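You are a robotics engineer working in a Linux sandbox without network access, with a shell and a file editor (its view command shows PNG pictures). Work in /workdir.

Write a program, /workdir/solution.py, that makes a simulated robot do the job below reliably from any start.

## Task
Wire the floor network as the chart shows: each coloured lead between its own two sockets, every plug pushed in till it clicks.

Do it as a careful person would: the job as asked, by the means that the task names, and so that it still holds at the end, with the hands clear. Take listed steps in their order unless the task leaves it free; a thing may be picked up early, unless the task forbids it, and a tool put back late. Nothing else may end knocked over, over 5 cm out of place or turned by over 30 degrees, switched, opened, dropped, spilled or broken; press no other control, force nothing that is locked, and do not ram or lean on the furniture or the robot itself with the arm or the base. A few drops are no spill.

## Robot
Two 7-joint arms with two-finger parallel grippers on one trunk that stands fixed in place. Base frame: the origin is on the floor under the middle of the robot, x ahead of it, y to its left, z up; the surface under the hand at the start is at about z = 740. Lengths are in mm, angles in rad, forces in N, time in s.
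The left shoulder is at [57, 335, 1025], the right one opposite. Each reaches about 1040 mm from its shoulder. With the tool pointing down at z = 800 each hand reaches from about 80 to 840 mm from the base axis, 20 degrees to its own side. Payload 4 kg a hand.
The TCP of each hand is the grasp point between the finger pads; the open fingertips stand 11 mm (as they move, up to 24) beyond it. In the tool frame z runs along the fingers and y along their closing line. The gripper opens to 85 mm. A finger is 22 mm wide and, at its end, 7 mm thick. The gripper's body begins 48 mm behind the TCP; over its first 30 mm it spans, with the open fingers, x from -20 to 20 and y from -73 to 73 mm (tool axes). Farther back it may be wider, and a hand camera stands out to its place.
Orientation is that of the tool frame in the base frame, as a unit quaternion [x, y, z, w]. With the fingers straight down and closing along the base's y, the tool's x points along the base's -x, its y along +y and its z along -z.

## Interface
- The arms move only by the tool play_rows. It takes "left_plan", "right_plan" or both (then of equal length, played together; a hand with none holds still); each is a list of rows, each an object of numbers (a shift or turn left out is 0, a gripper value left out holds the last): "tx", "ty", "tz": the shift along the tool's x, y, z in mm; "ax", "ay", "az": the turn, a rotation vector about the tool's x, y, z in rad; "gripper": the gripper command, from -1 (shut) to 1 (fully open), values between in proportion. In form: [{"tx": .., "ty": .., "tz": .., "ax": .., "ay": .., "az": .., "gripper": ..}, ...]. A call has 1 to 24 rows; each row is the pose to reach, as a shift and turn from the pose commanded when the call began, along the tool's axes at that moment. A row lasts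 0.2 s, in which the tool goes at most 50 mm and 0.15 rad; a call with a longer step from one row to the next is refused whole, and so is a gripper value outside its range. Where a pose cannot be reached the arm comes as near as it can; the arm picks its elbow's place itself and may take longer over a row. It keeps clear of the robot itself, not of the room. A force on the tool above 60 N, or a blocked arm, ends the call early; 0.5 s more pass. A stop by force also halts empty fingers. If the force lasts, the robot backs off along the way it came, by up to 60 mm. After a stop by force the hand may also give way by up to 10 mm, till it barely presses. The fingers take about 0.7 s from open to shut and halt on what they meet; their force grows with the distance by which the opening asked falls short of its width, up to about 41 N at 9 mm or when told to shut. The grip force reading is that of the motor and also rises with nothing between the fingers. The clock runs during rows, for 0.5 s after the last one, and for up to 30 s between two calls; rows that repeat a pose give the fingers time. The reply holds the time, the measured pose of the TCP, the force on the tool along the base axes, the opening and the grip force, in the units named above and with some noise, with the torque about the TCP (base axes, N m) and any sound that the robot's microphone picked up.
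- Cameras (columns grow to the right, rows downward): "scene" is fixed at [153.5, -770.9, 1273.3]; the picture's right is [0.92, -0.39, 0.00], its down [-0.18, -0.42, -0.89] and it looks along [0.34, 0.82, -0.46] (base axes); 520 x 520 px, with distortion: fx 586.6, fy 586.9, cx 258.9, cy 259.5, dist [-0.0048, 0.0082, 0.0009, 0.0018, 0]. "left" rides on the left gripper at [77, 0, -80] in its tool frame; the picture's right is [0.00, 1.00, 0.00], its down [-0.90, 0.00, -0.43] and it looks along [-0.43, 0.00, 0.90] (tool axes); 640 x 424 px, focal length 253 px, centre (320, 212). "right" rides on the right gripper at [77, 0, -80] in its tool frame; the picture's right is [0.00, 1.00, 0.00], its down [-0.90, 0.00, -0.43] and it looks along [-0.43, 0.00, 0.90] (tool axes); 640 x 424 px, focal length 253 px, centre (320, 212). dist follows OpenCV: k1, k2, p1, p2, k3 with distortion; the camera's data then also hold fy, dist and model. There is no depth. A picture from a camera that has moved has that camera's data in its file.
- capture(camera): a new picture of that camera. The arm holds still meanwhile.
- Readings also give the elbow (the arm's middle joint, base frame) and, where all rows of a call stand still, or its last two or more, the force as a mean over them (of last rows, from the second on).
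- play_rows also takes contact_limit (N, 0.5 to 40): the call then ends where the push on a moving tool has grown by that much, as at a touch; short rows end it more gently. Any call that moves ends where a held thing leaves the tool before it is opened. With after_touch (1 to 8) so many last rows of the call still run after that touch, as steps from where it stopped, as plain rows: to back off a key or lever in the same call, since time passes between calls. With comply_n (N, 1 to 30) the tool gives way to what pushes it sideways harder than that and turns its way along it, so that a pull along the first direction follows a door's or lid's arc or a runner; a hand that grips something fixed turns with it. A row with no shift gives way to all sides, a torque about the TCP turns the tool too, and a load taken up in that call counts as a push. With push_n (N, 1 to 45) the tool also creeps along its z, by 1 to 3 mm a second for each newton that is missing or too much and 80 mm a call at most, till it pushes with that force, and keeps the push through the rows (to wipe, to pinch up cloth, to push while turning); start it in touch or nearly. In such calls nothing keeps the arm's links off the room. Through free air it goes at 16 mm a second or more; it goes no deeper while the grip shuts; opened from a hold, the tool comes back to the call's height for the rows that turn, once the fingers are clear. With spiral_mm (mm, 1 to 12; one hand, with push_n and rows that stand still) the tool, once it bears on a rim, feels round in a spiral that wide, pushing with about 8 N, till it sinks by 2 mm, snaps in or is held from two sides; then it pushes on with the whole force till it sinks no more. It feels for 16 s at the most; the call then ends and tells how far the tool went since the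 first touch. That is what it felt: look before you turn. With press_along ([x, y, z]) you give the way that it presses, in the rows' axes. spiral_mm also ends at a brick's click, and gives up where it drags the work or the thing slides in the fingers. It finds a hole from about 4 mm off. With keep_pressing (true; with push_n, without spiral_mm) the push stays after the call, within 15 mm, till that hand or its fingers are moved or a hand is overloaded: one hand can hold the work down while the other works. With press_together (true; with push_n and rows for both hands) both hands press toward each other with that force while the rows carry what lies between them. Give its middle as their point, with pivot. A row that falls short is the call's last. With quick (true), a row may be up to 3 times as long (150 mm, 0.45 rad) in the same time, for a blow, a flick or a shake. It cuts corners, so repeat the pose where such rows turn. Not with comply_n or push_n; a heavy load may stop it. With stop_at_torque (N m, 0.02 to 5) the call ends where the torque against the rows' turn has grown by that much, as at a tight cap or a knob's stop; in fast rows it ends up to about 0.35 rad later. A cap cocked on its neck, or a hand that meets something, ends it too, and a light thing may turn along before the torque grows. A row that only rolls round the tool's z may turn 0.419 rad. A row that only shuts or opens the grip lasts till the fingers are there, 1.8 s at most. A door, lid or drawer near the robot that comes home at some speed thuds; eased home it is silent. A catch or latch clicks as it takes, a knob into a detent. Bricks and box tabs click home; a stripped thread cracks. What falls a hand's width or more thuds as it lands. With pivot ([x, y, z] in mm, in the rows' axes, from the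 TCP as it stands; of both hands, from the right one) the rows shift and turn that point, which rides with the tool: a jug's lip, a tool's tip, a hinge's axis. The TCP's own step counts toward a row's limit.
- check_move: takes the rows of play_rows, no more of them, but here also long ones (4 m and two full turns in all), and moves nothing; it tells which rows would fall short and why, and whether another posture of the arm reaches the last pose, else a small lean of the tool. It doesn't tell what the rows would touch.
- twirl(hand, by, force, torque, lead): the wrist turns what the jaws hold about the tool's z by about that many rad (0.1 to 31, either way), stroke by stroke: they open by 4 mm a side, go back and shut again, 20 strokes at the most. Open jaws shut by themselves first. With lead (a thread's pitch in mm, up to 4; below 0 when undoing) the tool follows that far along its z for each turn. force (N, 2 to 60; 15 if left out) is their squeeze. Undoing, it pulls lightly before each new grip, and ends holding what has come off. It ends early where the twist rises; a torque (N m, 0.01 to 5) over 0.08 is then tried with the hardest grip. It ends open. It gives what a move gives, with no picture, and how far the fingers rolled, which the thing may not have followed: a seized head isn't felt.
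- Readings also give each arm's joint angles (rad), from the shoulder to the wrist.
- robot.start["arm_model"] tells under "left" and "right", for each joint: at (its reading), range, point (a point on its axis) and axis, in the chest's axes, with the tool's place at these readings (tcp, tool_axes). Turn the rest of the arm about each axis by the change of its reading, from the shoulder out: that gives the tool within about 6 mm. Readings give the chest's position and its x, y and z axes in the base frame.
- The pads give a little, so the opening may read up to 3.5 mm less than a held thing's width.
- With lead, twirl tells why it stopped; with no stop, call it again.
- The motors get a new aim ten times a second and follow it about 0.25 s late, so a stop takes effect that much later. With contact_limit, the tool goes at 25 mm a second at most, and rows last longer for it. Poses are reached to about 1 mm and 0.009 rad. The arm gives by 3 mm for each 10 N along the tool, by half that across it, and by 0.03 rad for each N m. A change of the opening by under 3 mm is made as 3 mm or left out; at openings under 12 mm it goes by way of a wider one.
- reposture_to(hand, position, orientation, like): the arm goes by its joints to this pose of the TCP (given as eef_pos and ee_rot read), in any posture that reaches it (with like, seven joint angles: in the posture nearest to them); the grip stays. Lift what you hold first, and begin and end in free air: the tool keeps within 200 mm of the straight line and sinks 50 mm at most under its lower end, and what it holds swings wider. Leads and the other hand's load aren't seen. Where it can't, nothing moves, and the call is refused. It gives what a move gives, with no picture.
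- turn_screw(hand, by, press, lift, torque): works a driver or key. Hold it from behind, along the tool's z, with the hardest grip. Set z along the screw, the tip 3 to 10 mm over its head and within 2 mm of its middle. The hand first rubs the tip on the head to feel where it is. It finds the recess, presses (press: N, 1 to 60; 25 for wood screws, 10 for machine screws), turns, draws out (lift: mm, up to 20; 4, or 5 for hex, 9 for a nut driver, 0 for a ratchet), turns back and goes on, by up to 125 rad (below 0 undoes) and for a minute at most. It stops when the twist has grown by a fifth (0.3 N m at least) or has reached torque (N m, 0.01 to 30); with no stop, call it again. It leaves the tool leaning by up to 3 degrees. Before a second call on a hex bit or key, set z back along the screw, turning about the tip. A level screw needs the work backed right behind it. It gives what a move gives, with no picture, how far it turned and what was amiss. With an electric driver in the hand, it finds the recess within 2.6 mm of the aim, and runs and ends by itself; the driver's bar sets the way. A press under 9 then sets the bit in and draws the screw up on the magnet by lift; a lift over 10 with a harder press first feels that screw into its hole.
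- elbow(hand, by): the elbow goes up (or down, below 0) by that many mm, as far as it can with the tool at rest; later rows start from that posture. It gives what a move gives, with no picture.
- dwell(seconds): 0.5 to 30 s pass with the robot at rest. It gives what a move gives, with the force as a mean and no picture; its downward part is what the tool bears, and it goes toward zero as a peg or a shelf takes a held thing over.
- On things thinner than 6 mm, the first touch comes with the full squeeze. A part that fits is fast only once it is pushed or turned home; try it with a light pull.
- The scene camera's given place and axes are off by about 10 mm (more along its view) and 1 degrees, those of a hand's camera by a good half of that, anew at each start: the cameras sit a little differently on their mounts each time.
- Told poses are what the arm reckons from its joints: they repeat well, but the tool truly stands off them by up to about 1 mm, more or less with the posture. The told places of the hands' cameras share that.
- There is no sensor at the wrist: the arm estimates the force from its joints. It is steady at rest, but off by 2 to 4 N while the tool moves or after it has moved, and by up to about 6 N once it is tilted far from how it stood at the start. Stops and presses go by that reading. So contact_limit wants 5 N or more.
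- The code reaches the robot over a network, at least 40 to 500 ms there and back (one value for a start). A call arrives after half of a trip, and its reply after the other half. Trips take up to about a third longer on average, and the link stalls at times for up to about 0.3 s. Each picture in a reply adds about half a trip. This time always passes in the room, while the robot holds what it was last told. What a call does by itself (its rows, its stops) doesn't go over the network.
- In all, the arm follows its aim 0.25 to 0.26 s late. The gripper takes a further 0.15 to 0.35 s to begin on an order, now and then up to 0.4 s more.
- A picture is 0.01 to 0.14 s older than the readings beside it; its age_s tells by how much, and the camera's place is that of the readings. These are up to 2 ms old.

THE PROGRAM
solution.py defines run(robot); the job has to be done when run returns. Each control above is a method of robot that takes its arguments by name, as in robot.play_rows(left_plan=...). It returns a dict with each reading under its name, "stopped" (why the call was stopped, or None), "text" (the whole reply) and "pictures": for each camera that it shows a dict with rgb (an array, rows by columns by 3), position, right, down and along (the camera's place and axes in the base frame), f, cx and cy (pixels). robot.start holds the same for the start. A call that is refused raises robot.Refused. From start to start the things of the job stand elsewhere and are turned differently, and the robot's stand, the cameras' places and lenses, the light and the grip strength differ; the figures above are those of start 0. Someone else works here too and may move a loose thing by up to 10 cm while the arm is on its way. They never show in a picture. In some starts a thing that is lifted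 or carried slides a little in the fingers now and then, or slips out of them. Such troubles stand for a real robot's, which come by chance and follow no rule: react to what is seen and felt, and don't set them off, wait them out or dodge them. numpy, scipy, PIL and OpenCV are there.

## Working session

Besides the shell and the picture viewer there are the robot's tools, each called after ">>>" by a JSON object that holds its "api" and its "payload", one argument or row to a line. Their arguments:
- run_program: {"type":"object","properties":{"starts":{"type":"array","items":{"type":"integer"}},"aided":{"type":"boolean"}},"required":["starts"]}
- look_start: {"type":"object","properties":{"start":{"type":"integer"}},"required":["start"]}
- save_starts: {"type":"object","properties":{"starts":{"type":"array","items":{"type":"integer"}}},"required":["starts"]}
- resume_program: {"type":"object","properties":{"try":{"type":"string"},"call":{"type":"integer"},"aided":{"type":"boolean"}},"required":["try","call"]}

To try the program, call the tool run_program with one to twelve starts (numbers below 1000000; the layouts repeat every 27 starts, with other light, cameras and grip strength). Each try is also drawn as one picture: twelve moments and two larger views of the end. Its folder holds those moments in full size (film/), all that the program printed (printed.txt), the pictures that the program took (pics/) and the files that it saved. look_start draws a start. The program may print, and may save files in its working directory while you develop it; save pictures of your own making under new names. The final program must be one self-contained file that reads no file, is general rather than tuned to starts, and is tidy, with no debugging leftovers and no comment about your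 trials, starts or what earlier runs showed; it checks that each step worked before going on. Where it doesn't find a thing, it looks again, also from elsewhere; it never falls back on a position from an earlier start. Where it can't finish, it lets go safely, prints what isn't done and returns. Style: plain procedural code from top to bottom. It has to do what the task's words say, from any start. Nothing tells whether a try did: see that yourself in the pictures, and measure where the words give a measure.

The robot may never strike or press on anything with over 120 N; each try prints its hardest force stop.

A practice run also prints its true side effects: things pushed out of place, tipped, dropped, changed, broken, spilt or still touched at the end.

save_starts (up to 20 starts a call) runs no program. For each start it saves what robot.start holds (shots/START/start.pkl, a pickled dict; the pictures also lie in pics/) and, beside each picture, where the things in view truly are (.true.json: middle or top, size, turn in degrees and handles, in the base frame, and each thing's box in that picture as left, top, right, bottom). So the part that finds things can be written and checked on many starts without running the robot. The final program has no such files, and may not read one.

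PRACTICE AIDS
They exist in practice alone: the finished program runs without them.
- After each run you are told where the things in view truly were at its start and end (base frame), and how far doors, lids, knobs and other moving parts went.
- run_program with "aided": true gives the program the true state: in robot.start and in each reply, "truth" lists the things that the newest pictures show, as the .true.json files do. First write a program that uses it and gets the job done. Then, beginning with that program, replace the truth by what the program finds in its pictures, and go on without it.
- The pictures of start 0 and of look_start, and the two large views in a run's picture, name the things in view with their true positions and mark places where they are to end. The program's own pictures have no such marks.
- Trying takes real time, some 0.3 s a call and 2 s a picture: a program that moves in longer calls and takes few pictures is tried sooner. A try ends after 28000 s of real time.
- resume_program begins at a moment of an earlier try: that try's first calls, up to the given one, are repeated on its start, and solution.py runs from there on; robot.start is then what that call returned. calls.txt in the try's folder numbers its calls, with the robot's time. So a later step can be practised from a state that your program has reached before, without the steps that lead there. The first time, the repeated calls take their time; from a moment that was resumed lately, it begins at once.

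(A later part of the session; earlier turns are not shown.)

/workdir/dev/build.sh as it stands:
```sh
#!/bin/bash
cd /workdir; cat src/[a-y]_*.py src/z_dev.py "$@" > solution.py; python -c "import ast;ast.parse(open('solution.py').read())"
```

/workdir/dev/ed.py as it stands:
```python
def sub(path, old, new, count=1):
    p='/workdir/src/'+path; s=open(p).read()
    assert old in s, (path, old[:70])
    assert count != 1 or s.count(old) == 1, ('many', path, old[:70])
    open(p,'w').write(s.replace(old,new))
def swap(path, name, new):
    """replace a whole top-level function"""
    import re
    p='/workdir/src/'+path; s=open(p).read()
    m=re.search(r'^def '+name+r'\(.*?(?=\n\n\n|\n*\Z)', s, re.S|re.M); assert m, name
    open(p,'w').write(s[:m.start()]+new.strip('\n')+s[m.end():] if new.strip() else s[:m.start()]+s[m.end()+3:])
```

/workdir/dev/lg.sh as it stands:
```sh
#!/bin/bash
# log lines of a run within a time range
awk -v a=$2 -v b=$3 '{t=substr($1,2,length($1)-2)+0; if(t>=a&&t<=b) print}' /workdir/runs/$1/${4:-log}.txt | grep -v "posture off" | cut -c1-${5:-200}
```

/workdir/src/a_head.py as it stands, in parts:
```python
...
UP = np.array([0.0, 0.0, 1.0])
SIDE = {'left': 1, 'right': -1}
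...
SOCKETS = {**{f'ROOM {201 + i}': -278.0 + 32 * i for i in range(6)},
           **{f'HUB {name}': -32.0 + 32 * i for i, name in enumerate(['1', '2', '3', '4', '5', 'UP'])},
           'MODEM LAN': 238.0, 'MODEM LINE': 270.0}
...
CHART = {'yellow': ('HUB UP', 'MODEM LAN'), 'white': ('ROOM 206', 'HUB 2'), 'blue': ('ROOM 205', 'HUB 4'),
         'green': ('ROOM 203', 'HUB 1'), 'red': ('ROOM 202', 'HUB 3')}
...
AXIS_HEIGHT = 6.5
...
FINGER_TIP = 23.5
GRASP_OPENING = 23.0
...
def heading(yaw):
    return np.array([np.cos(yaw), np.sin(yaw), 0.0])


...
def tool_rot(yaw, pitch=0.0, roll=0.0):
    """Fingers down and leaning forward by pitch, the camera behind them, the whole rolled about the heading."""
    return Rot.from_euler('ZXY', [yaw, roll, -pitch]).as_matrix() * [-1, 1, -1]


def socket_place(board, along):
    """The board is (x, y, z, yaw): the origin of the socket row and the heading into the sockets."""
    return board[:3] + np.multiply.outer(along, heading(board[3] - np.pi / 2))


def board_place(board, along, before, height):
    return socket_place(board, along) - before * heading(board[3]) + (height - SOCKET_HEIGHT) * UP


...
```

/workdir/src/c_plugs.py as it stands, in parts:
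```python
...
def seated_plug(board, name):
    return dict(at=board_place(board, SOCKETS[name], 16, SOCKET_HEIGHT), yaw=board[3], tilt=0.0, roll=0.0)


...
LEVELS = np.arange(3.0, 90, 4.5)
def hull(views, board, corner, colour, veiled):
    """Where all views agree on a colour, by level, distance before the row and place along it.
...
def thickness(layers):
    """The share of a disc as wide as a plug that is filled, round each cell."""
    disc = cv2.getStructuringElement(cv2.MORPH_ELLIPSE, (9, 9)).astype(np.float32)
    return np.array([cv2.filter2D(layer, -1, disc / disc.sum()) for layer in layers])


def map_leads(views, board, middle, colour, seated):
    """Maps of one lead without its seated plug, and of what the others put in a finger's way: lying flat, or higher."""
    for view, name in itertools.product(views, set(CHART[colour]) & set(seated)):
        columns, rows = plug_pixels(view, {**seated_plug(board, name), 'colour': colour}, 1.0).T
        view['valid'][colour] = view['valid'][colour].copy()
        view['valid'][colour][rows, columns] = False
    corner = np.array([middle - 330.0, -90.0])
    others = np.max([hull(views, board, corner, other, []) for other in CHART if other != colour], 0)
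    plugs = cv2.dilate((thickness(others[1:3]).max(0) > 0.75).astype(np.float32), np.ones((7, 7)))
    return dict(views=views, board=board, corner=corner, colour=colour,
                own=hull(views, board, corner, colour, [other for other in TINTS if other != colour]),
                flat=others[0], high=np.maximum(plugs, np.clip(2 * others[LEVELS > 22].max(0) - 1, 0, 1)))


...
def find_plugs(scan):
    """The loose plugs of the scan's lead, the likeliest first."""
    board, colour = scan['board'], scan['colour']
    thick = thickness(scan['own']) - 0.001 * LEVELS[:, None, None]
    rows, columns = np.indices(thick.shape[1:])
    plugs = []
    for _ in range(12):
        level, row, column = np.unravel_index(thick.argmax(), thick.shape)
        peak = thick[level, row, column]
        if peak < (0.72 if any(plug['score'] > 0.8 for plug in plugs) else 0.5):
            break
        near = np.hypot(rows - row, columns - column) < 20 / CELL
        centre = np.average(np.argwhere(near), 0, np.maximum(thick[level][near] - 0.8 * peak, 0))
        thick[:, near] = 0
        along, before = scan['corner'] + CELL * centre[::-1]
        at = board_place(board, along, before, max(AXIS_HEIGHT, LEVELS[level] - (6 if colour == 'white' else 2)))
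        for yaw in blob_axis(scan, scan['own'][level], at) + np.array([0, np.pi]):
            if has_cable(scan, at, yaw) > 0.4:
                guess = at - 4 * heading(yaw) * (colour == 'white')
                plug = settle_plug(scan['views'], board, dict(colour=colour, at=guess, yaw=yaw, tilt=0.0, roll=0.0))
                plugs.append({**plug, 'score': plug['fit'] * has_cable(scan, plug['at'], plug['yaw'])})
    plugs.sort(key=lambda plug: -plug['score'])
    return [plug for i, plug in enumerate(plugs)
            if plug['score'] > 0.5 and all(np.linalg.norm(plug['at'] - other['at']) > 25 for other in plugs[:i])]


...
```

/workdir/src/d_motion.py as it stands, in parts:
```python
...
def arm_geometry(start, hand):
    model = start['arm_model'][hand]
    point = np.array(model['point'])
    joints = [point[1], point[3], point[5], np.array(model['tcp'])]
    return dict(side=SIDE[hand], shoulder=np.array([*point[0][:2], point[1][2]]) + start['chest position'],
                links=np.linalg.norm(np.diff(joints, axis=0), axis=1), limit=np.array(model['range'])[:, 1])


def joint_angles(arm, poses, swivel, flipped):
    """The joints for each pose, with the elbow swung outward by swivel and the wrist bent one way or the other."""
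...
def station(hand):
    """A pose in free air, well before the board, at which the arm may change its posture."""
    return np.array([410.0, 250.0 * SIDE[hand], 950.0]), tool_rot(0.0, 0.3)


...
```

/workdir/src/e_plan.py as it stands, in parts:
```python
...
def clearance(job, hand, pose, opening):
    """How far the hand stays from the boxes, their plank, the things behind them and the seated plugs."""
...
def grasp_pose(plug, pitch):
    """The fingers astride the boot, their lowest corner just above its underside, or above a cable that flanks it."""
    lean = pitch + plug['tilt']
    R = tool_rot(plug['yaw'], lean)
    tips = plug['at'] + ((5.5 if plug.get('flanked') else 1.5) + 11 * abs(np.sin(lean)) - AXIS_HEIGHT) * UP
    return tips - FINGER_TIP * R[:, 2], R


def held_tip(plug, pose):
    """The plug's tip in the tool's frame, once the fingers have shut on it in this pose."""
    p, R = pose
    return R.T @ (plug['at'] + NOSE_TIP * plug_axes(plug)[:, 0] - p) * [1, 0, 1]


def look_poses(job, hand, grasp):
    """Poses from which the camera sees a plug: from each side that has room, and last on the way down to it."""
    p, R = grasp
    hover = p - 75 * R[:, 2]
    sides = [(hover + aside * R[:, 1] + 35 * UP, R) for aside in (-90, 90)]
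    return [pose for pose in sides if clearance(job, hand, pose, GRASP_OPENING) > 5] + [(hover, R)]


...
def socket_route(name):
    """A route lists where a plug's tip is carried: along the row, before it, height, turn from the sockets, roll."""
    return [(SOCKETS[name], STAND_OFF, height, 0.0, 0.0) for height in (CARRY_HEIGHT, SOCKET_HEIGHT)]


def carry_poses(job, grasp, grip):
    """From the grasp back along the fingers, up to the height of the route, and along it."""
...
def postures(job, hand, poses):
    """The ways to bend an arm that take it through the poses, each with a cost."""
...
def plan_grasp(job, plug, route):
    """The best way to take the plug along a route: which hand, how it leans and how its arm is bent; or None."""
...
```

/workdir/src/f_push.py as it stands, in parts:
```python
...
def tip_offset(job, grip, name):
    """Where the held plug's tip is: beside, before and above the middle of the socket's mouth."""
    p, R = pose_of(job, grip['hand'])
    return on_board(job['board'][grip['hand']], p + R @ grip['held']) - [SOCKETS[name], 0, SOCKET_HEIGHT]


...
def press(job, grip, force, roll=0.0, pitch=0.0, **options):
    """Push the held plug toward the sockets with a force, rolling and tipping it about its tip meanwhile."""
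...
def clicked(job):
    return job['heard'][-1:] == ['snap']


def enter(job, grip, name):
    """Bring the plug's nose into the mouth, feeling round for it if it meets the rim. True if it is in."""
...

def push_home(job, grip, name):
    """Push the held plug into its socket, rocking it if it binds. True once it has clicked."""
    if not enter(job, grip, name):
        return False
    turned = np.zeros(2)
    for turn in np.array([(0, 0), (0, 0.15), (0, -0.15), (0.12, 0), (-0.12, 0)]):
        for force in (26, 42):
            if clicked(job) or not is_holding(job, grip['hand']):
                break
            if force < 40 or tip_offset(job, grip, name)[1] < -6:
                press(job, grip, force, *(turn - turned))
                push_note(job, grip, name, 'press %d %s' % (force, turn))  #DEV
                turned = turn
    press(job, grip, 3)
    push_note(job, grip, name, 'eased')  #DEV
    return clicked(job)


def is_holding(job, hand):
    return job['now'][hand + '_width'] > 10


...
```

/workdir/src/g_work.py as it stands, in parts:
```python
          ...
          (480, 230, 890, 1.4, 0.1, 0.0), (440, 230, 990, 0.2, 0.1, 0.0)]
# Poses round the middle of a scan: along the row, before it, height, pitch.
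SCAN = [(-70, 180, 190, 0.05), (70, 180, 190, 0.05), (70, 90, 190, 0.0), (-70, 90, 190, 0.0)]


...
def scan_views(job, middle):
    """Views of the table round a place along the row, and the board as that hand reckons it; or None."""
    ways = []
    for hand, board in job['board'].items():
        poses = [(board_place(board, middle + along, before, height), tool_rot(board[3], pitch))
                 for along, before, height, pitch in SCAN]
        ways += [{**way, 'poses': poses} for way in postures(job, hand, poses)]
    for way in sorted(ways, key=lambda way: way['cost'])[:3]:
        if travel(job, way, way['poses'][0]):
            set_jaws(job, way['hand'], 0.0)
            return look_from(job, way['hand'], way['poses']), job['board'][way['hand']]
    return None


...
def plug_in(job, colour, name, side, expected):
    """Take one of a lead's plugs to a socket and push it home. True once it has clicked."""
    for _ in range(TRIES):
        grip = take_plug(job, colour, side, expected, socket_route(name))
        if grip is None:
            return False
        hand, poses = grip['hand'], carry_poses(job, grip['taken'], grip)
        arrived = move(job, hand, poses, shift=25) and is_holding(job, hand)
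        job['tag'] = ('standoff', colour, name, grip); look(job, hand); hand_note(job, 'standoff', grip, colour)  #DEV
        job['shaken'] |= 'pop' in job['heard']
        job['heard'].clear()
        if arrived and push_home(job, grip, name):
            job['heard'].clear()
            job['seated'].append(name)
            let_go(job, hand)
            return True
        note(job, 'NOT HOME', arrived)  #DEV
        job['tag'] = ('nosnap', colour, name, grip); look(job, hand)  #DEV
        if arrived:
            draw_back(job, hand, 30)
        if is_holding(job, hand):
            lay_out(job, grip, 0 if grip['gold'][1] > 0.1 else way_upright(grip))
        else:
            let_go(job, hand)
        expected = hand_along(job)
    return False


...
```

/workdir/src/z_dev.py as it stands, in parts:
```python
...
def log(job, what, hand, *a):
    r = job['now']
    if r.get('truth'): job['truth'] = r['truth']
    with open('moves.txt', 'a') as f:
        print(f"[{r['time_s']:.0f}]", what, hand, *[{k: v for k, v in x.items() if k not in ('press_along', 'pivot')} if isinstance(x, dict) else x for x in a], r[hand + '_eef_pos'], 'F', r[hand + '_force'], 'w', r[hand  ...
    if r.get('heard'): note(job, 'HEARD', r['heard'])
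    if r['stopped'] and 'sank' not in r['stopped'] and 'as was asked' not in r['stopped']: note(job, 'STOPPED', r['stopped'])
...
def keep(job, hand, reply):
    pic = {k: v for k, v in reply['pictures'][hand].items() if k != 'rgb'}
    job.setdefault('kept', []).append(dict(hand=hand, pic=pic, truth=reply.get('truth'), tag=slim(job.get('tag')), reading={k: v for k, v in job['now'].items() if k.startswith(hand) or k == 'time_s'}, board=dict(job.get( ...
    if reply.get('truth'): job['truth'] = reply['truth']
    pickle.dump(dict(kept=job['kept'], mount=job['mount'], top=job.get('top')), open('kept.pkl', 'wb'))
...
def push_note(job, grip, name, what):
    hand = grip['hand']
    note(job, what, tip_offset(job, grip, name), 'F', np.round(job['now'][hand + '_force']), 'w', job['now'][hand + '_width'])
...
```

View /workdir/view/a.png

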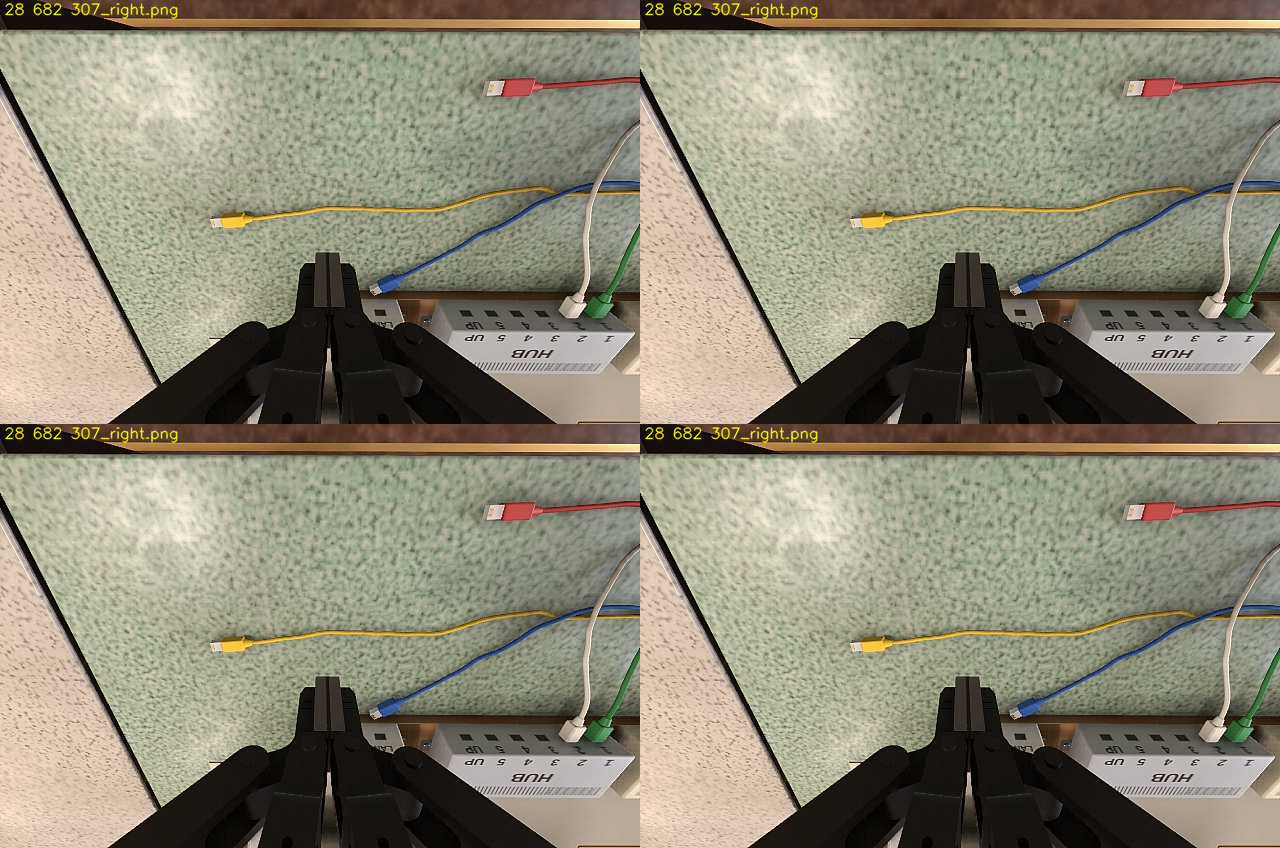

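```bash
cd /workdir && dev/lg.sh 021_start28 667 683 moves 190; grep "board" runs/021_start28/log.txt | cut -c1-100; awk '{t=substr($1,2,length($1)-2)+0; if(t>=667&&t<=690) print}' runs/021_start28/log.txt; ls shots | head -3; cat > /tmp/t.py <<'EOF'
exec(open('/workdir/dev/lib.py').read())
st=pickle.load(open(sorted(glob.glob('/workdir/shots/*/start.pkl'))[0],'rb'))
board=np.array([725,187,782,0.12])
job=dict(now=st,arm={h:arm_geometry(st,h) for h in SIDE},hand='right',board=dict(left=board,right=board),seated=[])
for middle in (-380,-230,-130,0,130,154,186,250,380,430):
    poses=[(board_place(board, middle + a, b, h), tool_rot(board[3], p)) for a,b,h,p in SCAN]
    print(middle,[len(postures(job,h,poses)) for h in SIDE])
middle=154;poses=[(board_place(board, middle + a, b, h), tool_rot(board[3], p)) for a,b,h,p in SCAN]
for h in SIDE: print(joint_angles(job['arm'][h],poses,0.5,False))
print(job['arm']['left'])
EOF
python /tmp/t.py
```

```text
[667] play left 8 {'push_n': 3} [695.7, 181.4, 802.5] F [-2.9, -1.2, -0.8] w 14.5 q [0.1, 0.9, -0.3, 1.6, -2.0, -0.5, -1.4] None None
[669] play left 3 {} [697.0, 181.8, 802.2] F [0.0, -0.7, -1.0] w 23.1 q [0.1, 0.9, -0.3, 1.6, -2.0, -0.5, -1.4] None None
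[670] play left 3 {} [676.0, 179.5, 842.7] F [-0.3, -0.2, -1.4] w 23.1 q [0.1, 0.8, -0.4, 1.6, -2.1, -0.5, -1.3] None None
[672] play left 3 {} [675.4, 179.2, 899.1] F [-0.8, -0.2, -1.5] w 23.1 q [0.1, 0.7, -0.5, 1.6, -2.2, -0.7, -1.2] None None
[676] play left 12 {} [428.9, 589.4, 990.7] F [0.0, -1.0, -0.3] w 23.1 q [-1.8, 0.5, -1.4, 2.0, -2.7, -0.6, 0.1] None None
[679] play right 12 {} [578.1, -143.9, 930.3] F [1.8, -0.3, -0.3] w 0.0 q [-0.0, 0.8, -0.7, 1.3, -2.6, -1.2, -0.6] None None
[681] play right 3 {} [578.1, -144.1, 930.2] F [1.8, -0.2, -0.2] w 0.0 q [-0.0, 0.8, -0.7, 1.3, -2.6, -1.2, -0.6] None None
[32] board [720.471, 182.997, 782.073, 0.116] 39 [np.float64(739.9748825887865), np.float64(741.1295
[667] eased [-1.6, -12.9, -0.7] F [-3.0, -1.0, -1.0] w 14.5
[679] posture off 0.03
[690] scan red NONE 380.0
0
1
10
-380 [6, 0]
-230 [9, 0]
-130 [10, 0]
0 [12, 0]
130 [12, 0]
154 [0, 0]
186 [0, 0]
250 [0, 11]
380 [0, 9]
430 [0, 8]
[[ 0.1   0.74 -0.73  1.33  0.53  1.23  2.17]
 [ 0.44  0.93 -0.6   0.88  0.52  1.42  2.12]
 [ 0.56  1.28 -0.5   0.    0.5   1.86  2.46]
 [ 0.17  0.93 -0.6   0.88  0.47  1.45  2.4 ]]
[[ 0.49  0.93 -0.6   0.87  0.51  1.42  2.31]
 [ 0.16  0.78 -0.69  1.22  0.52  1.26  2.42]
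 [ 0.29  1.03 -0.56  0.63  0.47  1.56  2.65]
 [ 0.62  1.28 -0.5   0.    0.5   1.86  2.64]]
{'side': 1, 'shoulder': array([  59.9,  330.2, 1024.8]), 'links': array([420.86, 314.47, 309.5 ]), 'limit': array([3.05, 2.2 , 3.05, 2.53, 3.05, 2.04, 3.05])}
```

```bash
cd /workdir && cat > /tmp/e.py <<'EOF'
exec(open('/workdir/dev/ed.py').read())
sub('g_work.py', '''    for hand, board in job['board'].items():
        poses = [(board_place(board, middle + along, before, height), tool_rot(board[3], pitch))
                 for along, before, height, pitch in SCAN]
        ways += [{**way, 'poses': poses} for way in postures(job, hand, poses)]
''', '''    for (hand, board), lean in itertools.product(job['board'].items(), (0.0, 0.15, 0.3)):
        poses = [(board_place(board, middle + along, before, 190), tool_rot(board[3], pitch))
                 for along, before, pitch in ((-70, 180, 0.05), (70, 180, 0.05), (70, 90, lean), (-70, 90, lean))]
        ways += [{**way, 'poses': poses, 'cost': way['cost'] + 3 * lean} for way in postures(job, hand, poses)]
''')
sub('g_work.py', '''# Poses round the middle of a scan: along the row, before it, height, pitch.
SCAN = [(-70, 180, 190, 0.05), (70, 180, 190, 0.05), (70, 90, 190, 0.0), (-70, 90, 190, 0.0)]
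''', '')
sub('e_plan.py', '''    tips = plug['at'] + ((5.5 if plug.get('flanked') else 1.5) + 11 * abs(np.sin(lean)) - AXIS_HEIGHT) * UP
    return tips - FINGER_TIP * R[:, 2], R
''', '''    height = (5.5 if plug.get('flanked') else 1.5) + 11 * abs(np.sin(lean)) - AXIS_HEIGHT
    return plug['at'] - 2.5 * heading(plug['yaw']) + height * UP - FINGER_TIP * R[:, 2], R
''')
swap('f_push.py', 'push_home', '''
def push_home(job, grip, name):
    """Push the held plug into its socket, rocking it if it binds. True once it has clicked."""
    if not enter(job, grip, name):
        return False
    turned = np.zeros(2)
    for turn, force in itertools.product(np.array([(0, 0), (0, 0.15), (0, -0.15), (0.12, 0), (-0.12, 0)]), (26, 42)):
        gap = tip_offset(job, grip, name)[1]
        if clicked(job) or not is_holding(job, grip['hand']) or gap < -17.5:  # any deeper, the fingers meet the box
            break
        if force < 40 or gap < -6:
            press(job, grip, force, *(turn - turned))
            push_note(job, grip, name, 'press %d %s' % (force, turn))  #DEV
            turned = turn
    press(job, grip, 3)
    push_note(job, grip, name, 'eased')  #DEV
    if clicked(job):  # a seated plug tells better than the cameras where the row lies
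        board = job['board'][grip['hand']]
        board[:3] = socket_place(board, 0.7 * np.clip(tip_offset(job, grip, name)[0], -3, 3))
    return clicked(job)
''')
sub('z_dev.py', "board=dict(job.get('board', {}))", "board={h: b.copy() for h, b in job.get('board', {}).items()}")
EOF
python /tmp/e.py; dev/build.sh; cat > /tmp/t.py <<'EOF'
exec(open('/workdir/dev/lib.py').read())
import re
B={}
for f in sorted(glob.glob('/workdir/runs/*/log.txt')):
    m=re.search(r'\] board (\[.*?\])',open(f).read())
    if m: B[int(re.search(r'start(\d+)',f)[1])%27]=np.array(eval(m[1]))
pickle.dump(B,open('/workdir/data/boards.pkl','wb'))
print(len(B)); A=np.array(list(B.values())); print(A.min(0),A.max(0))
st=pickle.load(open(sorted(glob.glob('/workdir/shots/*/start.pkl'))[0],'rb'))
for n,board in sorted(B.items()):
    job=dict(now=st,arm={h:arm_geometry(st,h) for h in SIDE},hand='right',board=dict(left=board,right=board),seated=[])
    bad=[]
    for middle in range(-400,431,30):
        if not any(postures(job,h,[(board_place(board, middle + along, before, 190), tool_rot(board[3], pitch)) for along, before, pitch in ((-70, 180, 0.05), (70, 180, 0.05), (70, 90, lean), (-70, 90, lean))]) for lean in (0,.15,.3) for h in SIDE): bad.append(middle)
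    for name in SOCKETS:
        if not any(postures(job,h,[grasp_pose(seated_plug(board,name),.35)]) for h in SIDE): bad.append(name)
    g=[]
    for u in (60,140,220,300):
        for d in (80,170,270):
            if not plan_grasp(job,dict(at=board_place(board,u,d,6.5),yaw=board[3]-1.6,tilt=0,roll=0),socket_route('HUB 2')): g.append((u,d))
    for u in (-20,60,140,220,300):
        for d in (80,170,270):
            if not plan_grasp(job,dict(at=board_place(board,u,d,6.5),yaw=board[3]+1.6,tilt=0,roll=0),socket_route('HUB UP')): g.append(('Y',u,d))
    route = [(620, 170, 60, -1.57, 0), (700, 170, 60, -1.57, 0), (570, 20, 60, 0, 0), (570, 20, AXIS_HEIGHT, 0, 0)]
    for u in (250,380,500):
        for d in (80,170,270):
            if not plan_grasp(job,dict(at=board_place(board,u,d,6.5),yaw=board[3]-1.6,tilt=0,roll=0),route): g.append(('D',u,d))
    if bad or g: print(n,board,bad,g)
EOF
OMP_NUM_THREADS=1 python /tmp/t.py
```

```text
25
[ 558.3  -204.45  779.8    -0.24] [720.47 252.61 782.69   0.26]
1 [720.47 183.   782.07   0.12] [] [('Y', 60, 80), ('Y', 140, 80), ('Y', 220, 80), ('Y', 300, 80), ('D', 250, 80), ('D', 380, 80), ('D', 500, 80)]
2 [699.08 225.92 781.86   0.17] [] [('Y', 140, 80), ('Y', 220, 80), ('Y', 300, 80), ('D', 250, 80), ('D', 380, 80), ('D', 500, 80)]
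3 [601.    20.43 781.2   -0.14] [] [('Y', 300, 270), ('D', 500, 270)]
6 [624.2   59.92 781.73  -0.04] [] [('Y', 300, 270)]
9 [672.07 228.74 779.8    0.24] [] [('Y', 140, 80), ('Y', 220, 80), ('Y', 300, 80), ('D', 250, 80), ('D', 380, 80), ('D', 500, 80)]
13 [656.93 -44.02 781.68  -0.24] [] [('Y', 300, 270), ('D', 500, 270)]
14 [ 608.14 -121.38  780.52   -0.14] [] [('Y', 140, 270), ('Y', 220, 270), ('D', 380, 270), ('D', 500, 270)]
16 [ 558.3  -127.    781.28   -0.13] [] [('Y', 220, 270), ('Y', 300, 270), ('D', 380, 270), ('D', 500, 270)]
17 [676.15 166.79 782.32   0.24] [] [('Y', 140, 80), ('Y', 220, 80), ('Y', 300, 80), ('D', 250, 80), ('D', 380, 80), ('D', 500, 80)]
19 [703.83 252.61 781.21   0.17] [] [('Y', 140, 80), ('Y', 220, 80), ('Y', 300, 80), ('D', 250, 80), ('D', 380, 80), ('D', 500, 80)]
22 [617.59 -16.05 781.01  -0.07] [] [('D', 500, 270)]
```

```bash
cd /workdir && cat > /tmp/e.py <<'EOF'
exec(open('/workdir/dev/ed.py').read())
sub('e_plan.py', '''    return [pose for pose in sides if clearance(job, hand, pose, GRASP_OPENING) > 5] + [(hover, R)]
''', '''    elbows = joint_angles(job['arm'][hand], sides, 0.5, False)[:, 3]
    return [pose for pose, elbow in zip(sides, elbows)
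            if elbow > 0.4 and clearance(job, hand, pose, GRASP_OPENING) > 5] + [(hover, R)]
''')
EOF
python /tmp/e.py; dev/build.sh; OMP_NUM_THREADS=1 python /tmp/t.py; cat > /tmp/t3.py <<'EOF'
exec(open('/workdir/dev/lib.py').read())
B=pickle.load(open('/workdir/data/boards.pkl','rb'))
st=pickle.load(open(sorted(glob.glob('/workdir/shots/*/start.pkl'))[0],'rb'))
for n,u,d in ((1,380,80),(14,380,270)):
    board=B[n]
    job=dict(now=st,arm={h:arm_geometry(st,h) for h in SIDE},hand='right',board=dict(left=board,right=board),seated=[])
    route = [(620, 170, 60, -1.57, 0), (700, 170, 60, -1.57, 0), (570, 20, 60, 0, 0), (570, 20, AXIS_HEIGHT, 0, 0)]
    plug=dict(at=board_place(board,u,d,6.5),yaw=board[3]-1.6,tilt=0,roll=0)
    g=grasp_pose(plug,.25); c=carry_poses(job,g,dict(hand='right',pitch=.25,route=route,held=held_tip(plug,g)))
    print(clearance(job,'right',g,23))
    for fl in (False,True): print(joint_angles(job['arm']['right'],[station('right'),*look_poses(job,'right',g),g,*c],0.5,fl))
EOF
OMP_NUM_THREADS=1 python /tmp/t3.py
```

```text
25
[ 558.3  -204.45  779.8    -0.24] [720.47 252.61 782.69   0.26]
3 [601.    20.43 781.2   -0.14] [] [('D', 500, 270)]
13 [656.93 -44.02 781.68  -0.24] [] [('D', 500, 270)]
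14 [ 608.14 -121.38  780.52   -0.14] [] [('Y', 220, 270), ('D', 380, 270), ('D', 500, 270)]
16 [ 558.3  -127.    781.28   -0.13] [] [('Y', 220, 270), ('Y', 300, 270), ('D', 380, 270), ('D', 500, 270)]
22 [617.59 -16.05 781.01  -0.07] [] [('D', 500, 270)]
27.133583870140797
[[-0.94  0.38 -1.57  2.19  0.77  0.83  2.06]
 [ 0.07  0.86 -0.66  1.29  0.73  1.33  0.83]
 [ 0.16  1.08 -0.57  0.88  0.73  1.43  1.01]
 [ 0.12  1.16 -0.55  0.96  0.78  1.29  0.97]
 [ 0.13  1.12 -0.56  0.93  0.76  1.34  0.99]
 [ 0.13  1.09 -0.56  0.91  0.74  1.38  1.01]
 [-0.37  0.9  -0.65  1.43  0.86  1.1   1.14]
 [-0.49  0.92 -0.63  1.36  0.86  1.09  1.3 ]
 [-0.4   0.98 -0.61  1.21  0.6   0.86  3.  ]
 [-0.39  1.05 -0.58  1.24  0.65  0.77  2.95]]
[[-0.94  0.38 -1.57  2.19 -2.37 -0.83 -1.09]
 [ 0.07  0.86 -0.66  1.29 -2.41 -1.33 -2.31]
 [ 0.16  1.08 -0.57  0.88 -2.41 -1.43 -2.13]
 [ 0.12  1.16 -0.55  0.96 -2.37 -1.29 -2.17]
 [ 0.13  1.12 -0.56  0.93 -2.38 -1.34 -2.16]
 [ 0.13  1.09 -0.56  0.91 -2.4  -1.38 -2.14]
 [-0.37  0.9  -0.65  1.43 -2.28 -1.1  -2.  ]
 [-0.49  0.92 -0.63  1.36 -2.28 -1.09 -1.84]
 [-0.4   0.98 -0.61  1.21 -2.55 -0.86 -0.15]
 [-0.39  1.05 -0.58  1.24 -2.49 -0.77 -0.19]]
197.02967647597026
[[-0.94  0.38 -1.57  2.19  0.77  0.83  2.06]
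 [-1.48  0.36 -1.75  2.62  0.78  0.89  0.5 ]
 [-0.88  0.54 -1.03  2.13  0.86  1.    0.71]
 [-0.94  0.51 -1.11  2.44  1.01  0.85  0.43]
 [-0.76  0.72 -0.8   2.51  1.45  0.75  0.07]
 [-0.81  0.63 -0.91  2.49  1.26  0.77  0.22]
 [-0.9   0.56 -1.01  2.47  1.12  0.81  0.36]
 [-1.25  0.72 -0.79  1.95  1.06  0.84  1.23]
 [-1.33  0.77 -0.74  1.79  1.01  0.85  1.48]
 [-1.23  0.8  -0.72  1.72  0.62  0.63 -3.03]
 [-1.2   0.89 -0.66  1.75  0.75  0.53 -3.13]]
[[-0.94  0.38 -1.57  2.19 -2.37 -0.83 -1.09]
 [-1.48  0.36 -1.75  2.62 -2.36 -0.89 -2.64]
 [-0.88  0.54 -1.03  2.13 -2.28 -1.   -2.43]
 [-0.94  0.51 -1.11  2.44 -2.13 -0.85 -2.71]
 [-0.76  0.72 -0.8   2.51 -1.69 -0.75 -3.07]
 [-0.81  0.63 -0.91  2.49 -1.88 -0.77 -2.92]
 [-0.9   0.56 -1.01  2.47 -2.02 -0.81 -2.78]
 [-1.25  0.72 -0.79  1.95 -2.08 -0.84 -1.91]
 [-1.33  0.77 -0.74  1.79 -2.13 -0.85 -1.66]
 [-1.23  0.8  -0.72  1.72 -2.52 -0.63  0.11]
 [-1.2   0.89 -0.66  1.75 -2.39 -0.53  0.01]]
```

```bash
cd /workdir && cat > /tmp/e.py <<'EOF'
exec(open('/workdir/dev/ed.py').read())
sub('e_plan.py', 'if elbow > 0.4 and', 'if 0.4 < elbow < 2.45 and')
sub('c_plugs.py', '''    others = np.max([hull(views, board, corner, other, []) for other in CHART if other != colour], 0)
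''', '''    others = 0
    for other in set(CHART) - {colour}:
        others = np.maximum(others, hull(views, board, corner, other, []))
''')
sub('c_plugs.py', "thick = thickness(scan['own']) - 0.001 * LEVELS[:, None, None]", "thick = thickness(scan['own']) - np.float32(0.001 * LEVELS[:, None, None])")
EOF
python /tmp/e.py; dev/build.sh; OMP_NUM_THREADS=1 python /tmp/t.py; (while true; do echo $(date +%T) $(free -m | awk 'NR==2{print $3}') $(ps -eo rss,comm | awk '/python/{printf "%d ", $1/1024}'); sleep 120; done > /tmp/mem.txt 2>&1 &) 
```

```text
25
[ 558.3  -204.45  779.8    -0.24] [720.47 252.61 782.69   0.26]
3 [601.    20.43 781.2   -0.14] [] [('D', 500, 270)]
16 [ 558.3  -127.    781.28   -0.13] [] [('Y', 220, 270), ('Y', 300, 270), ('D', 380, 270)]
```

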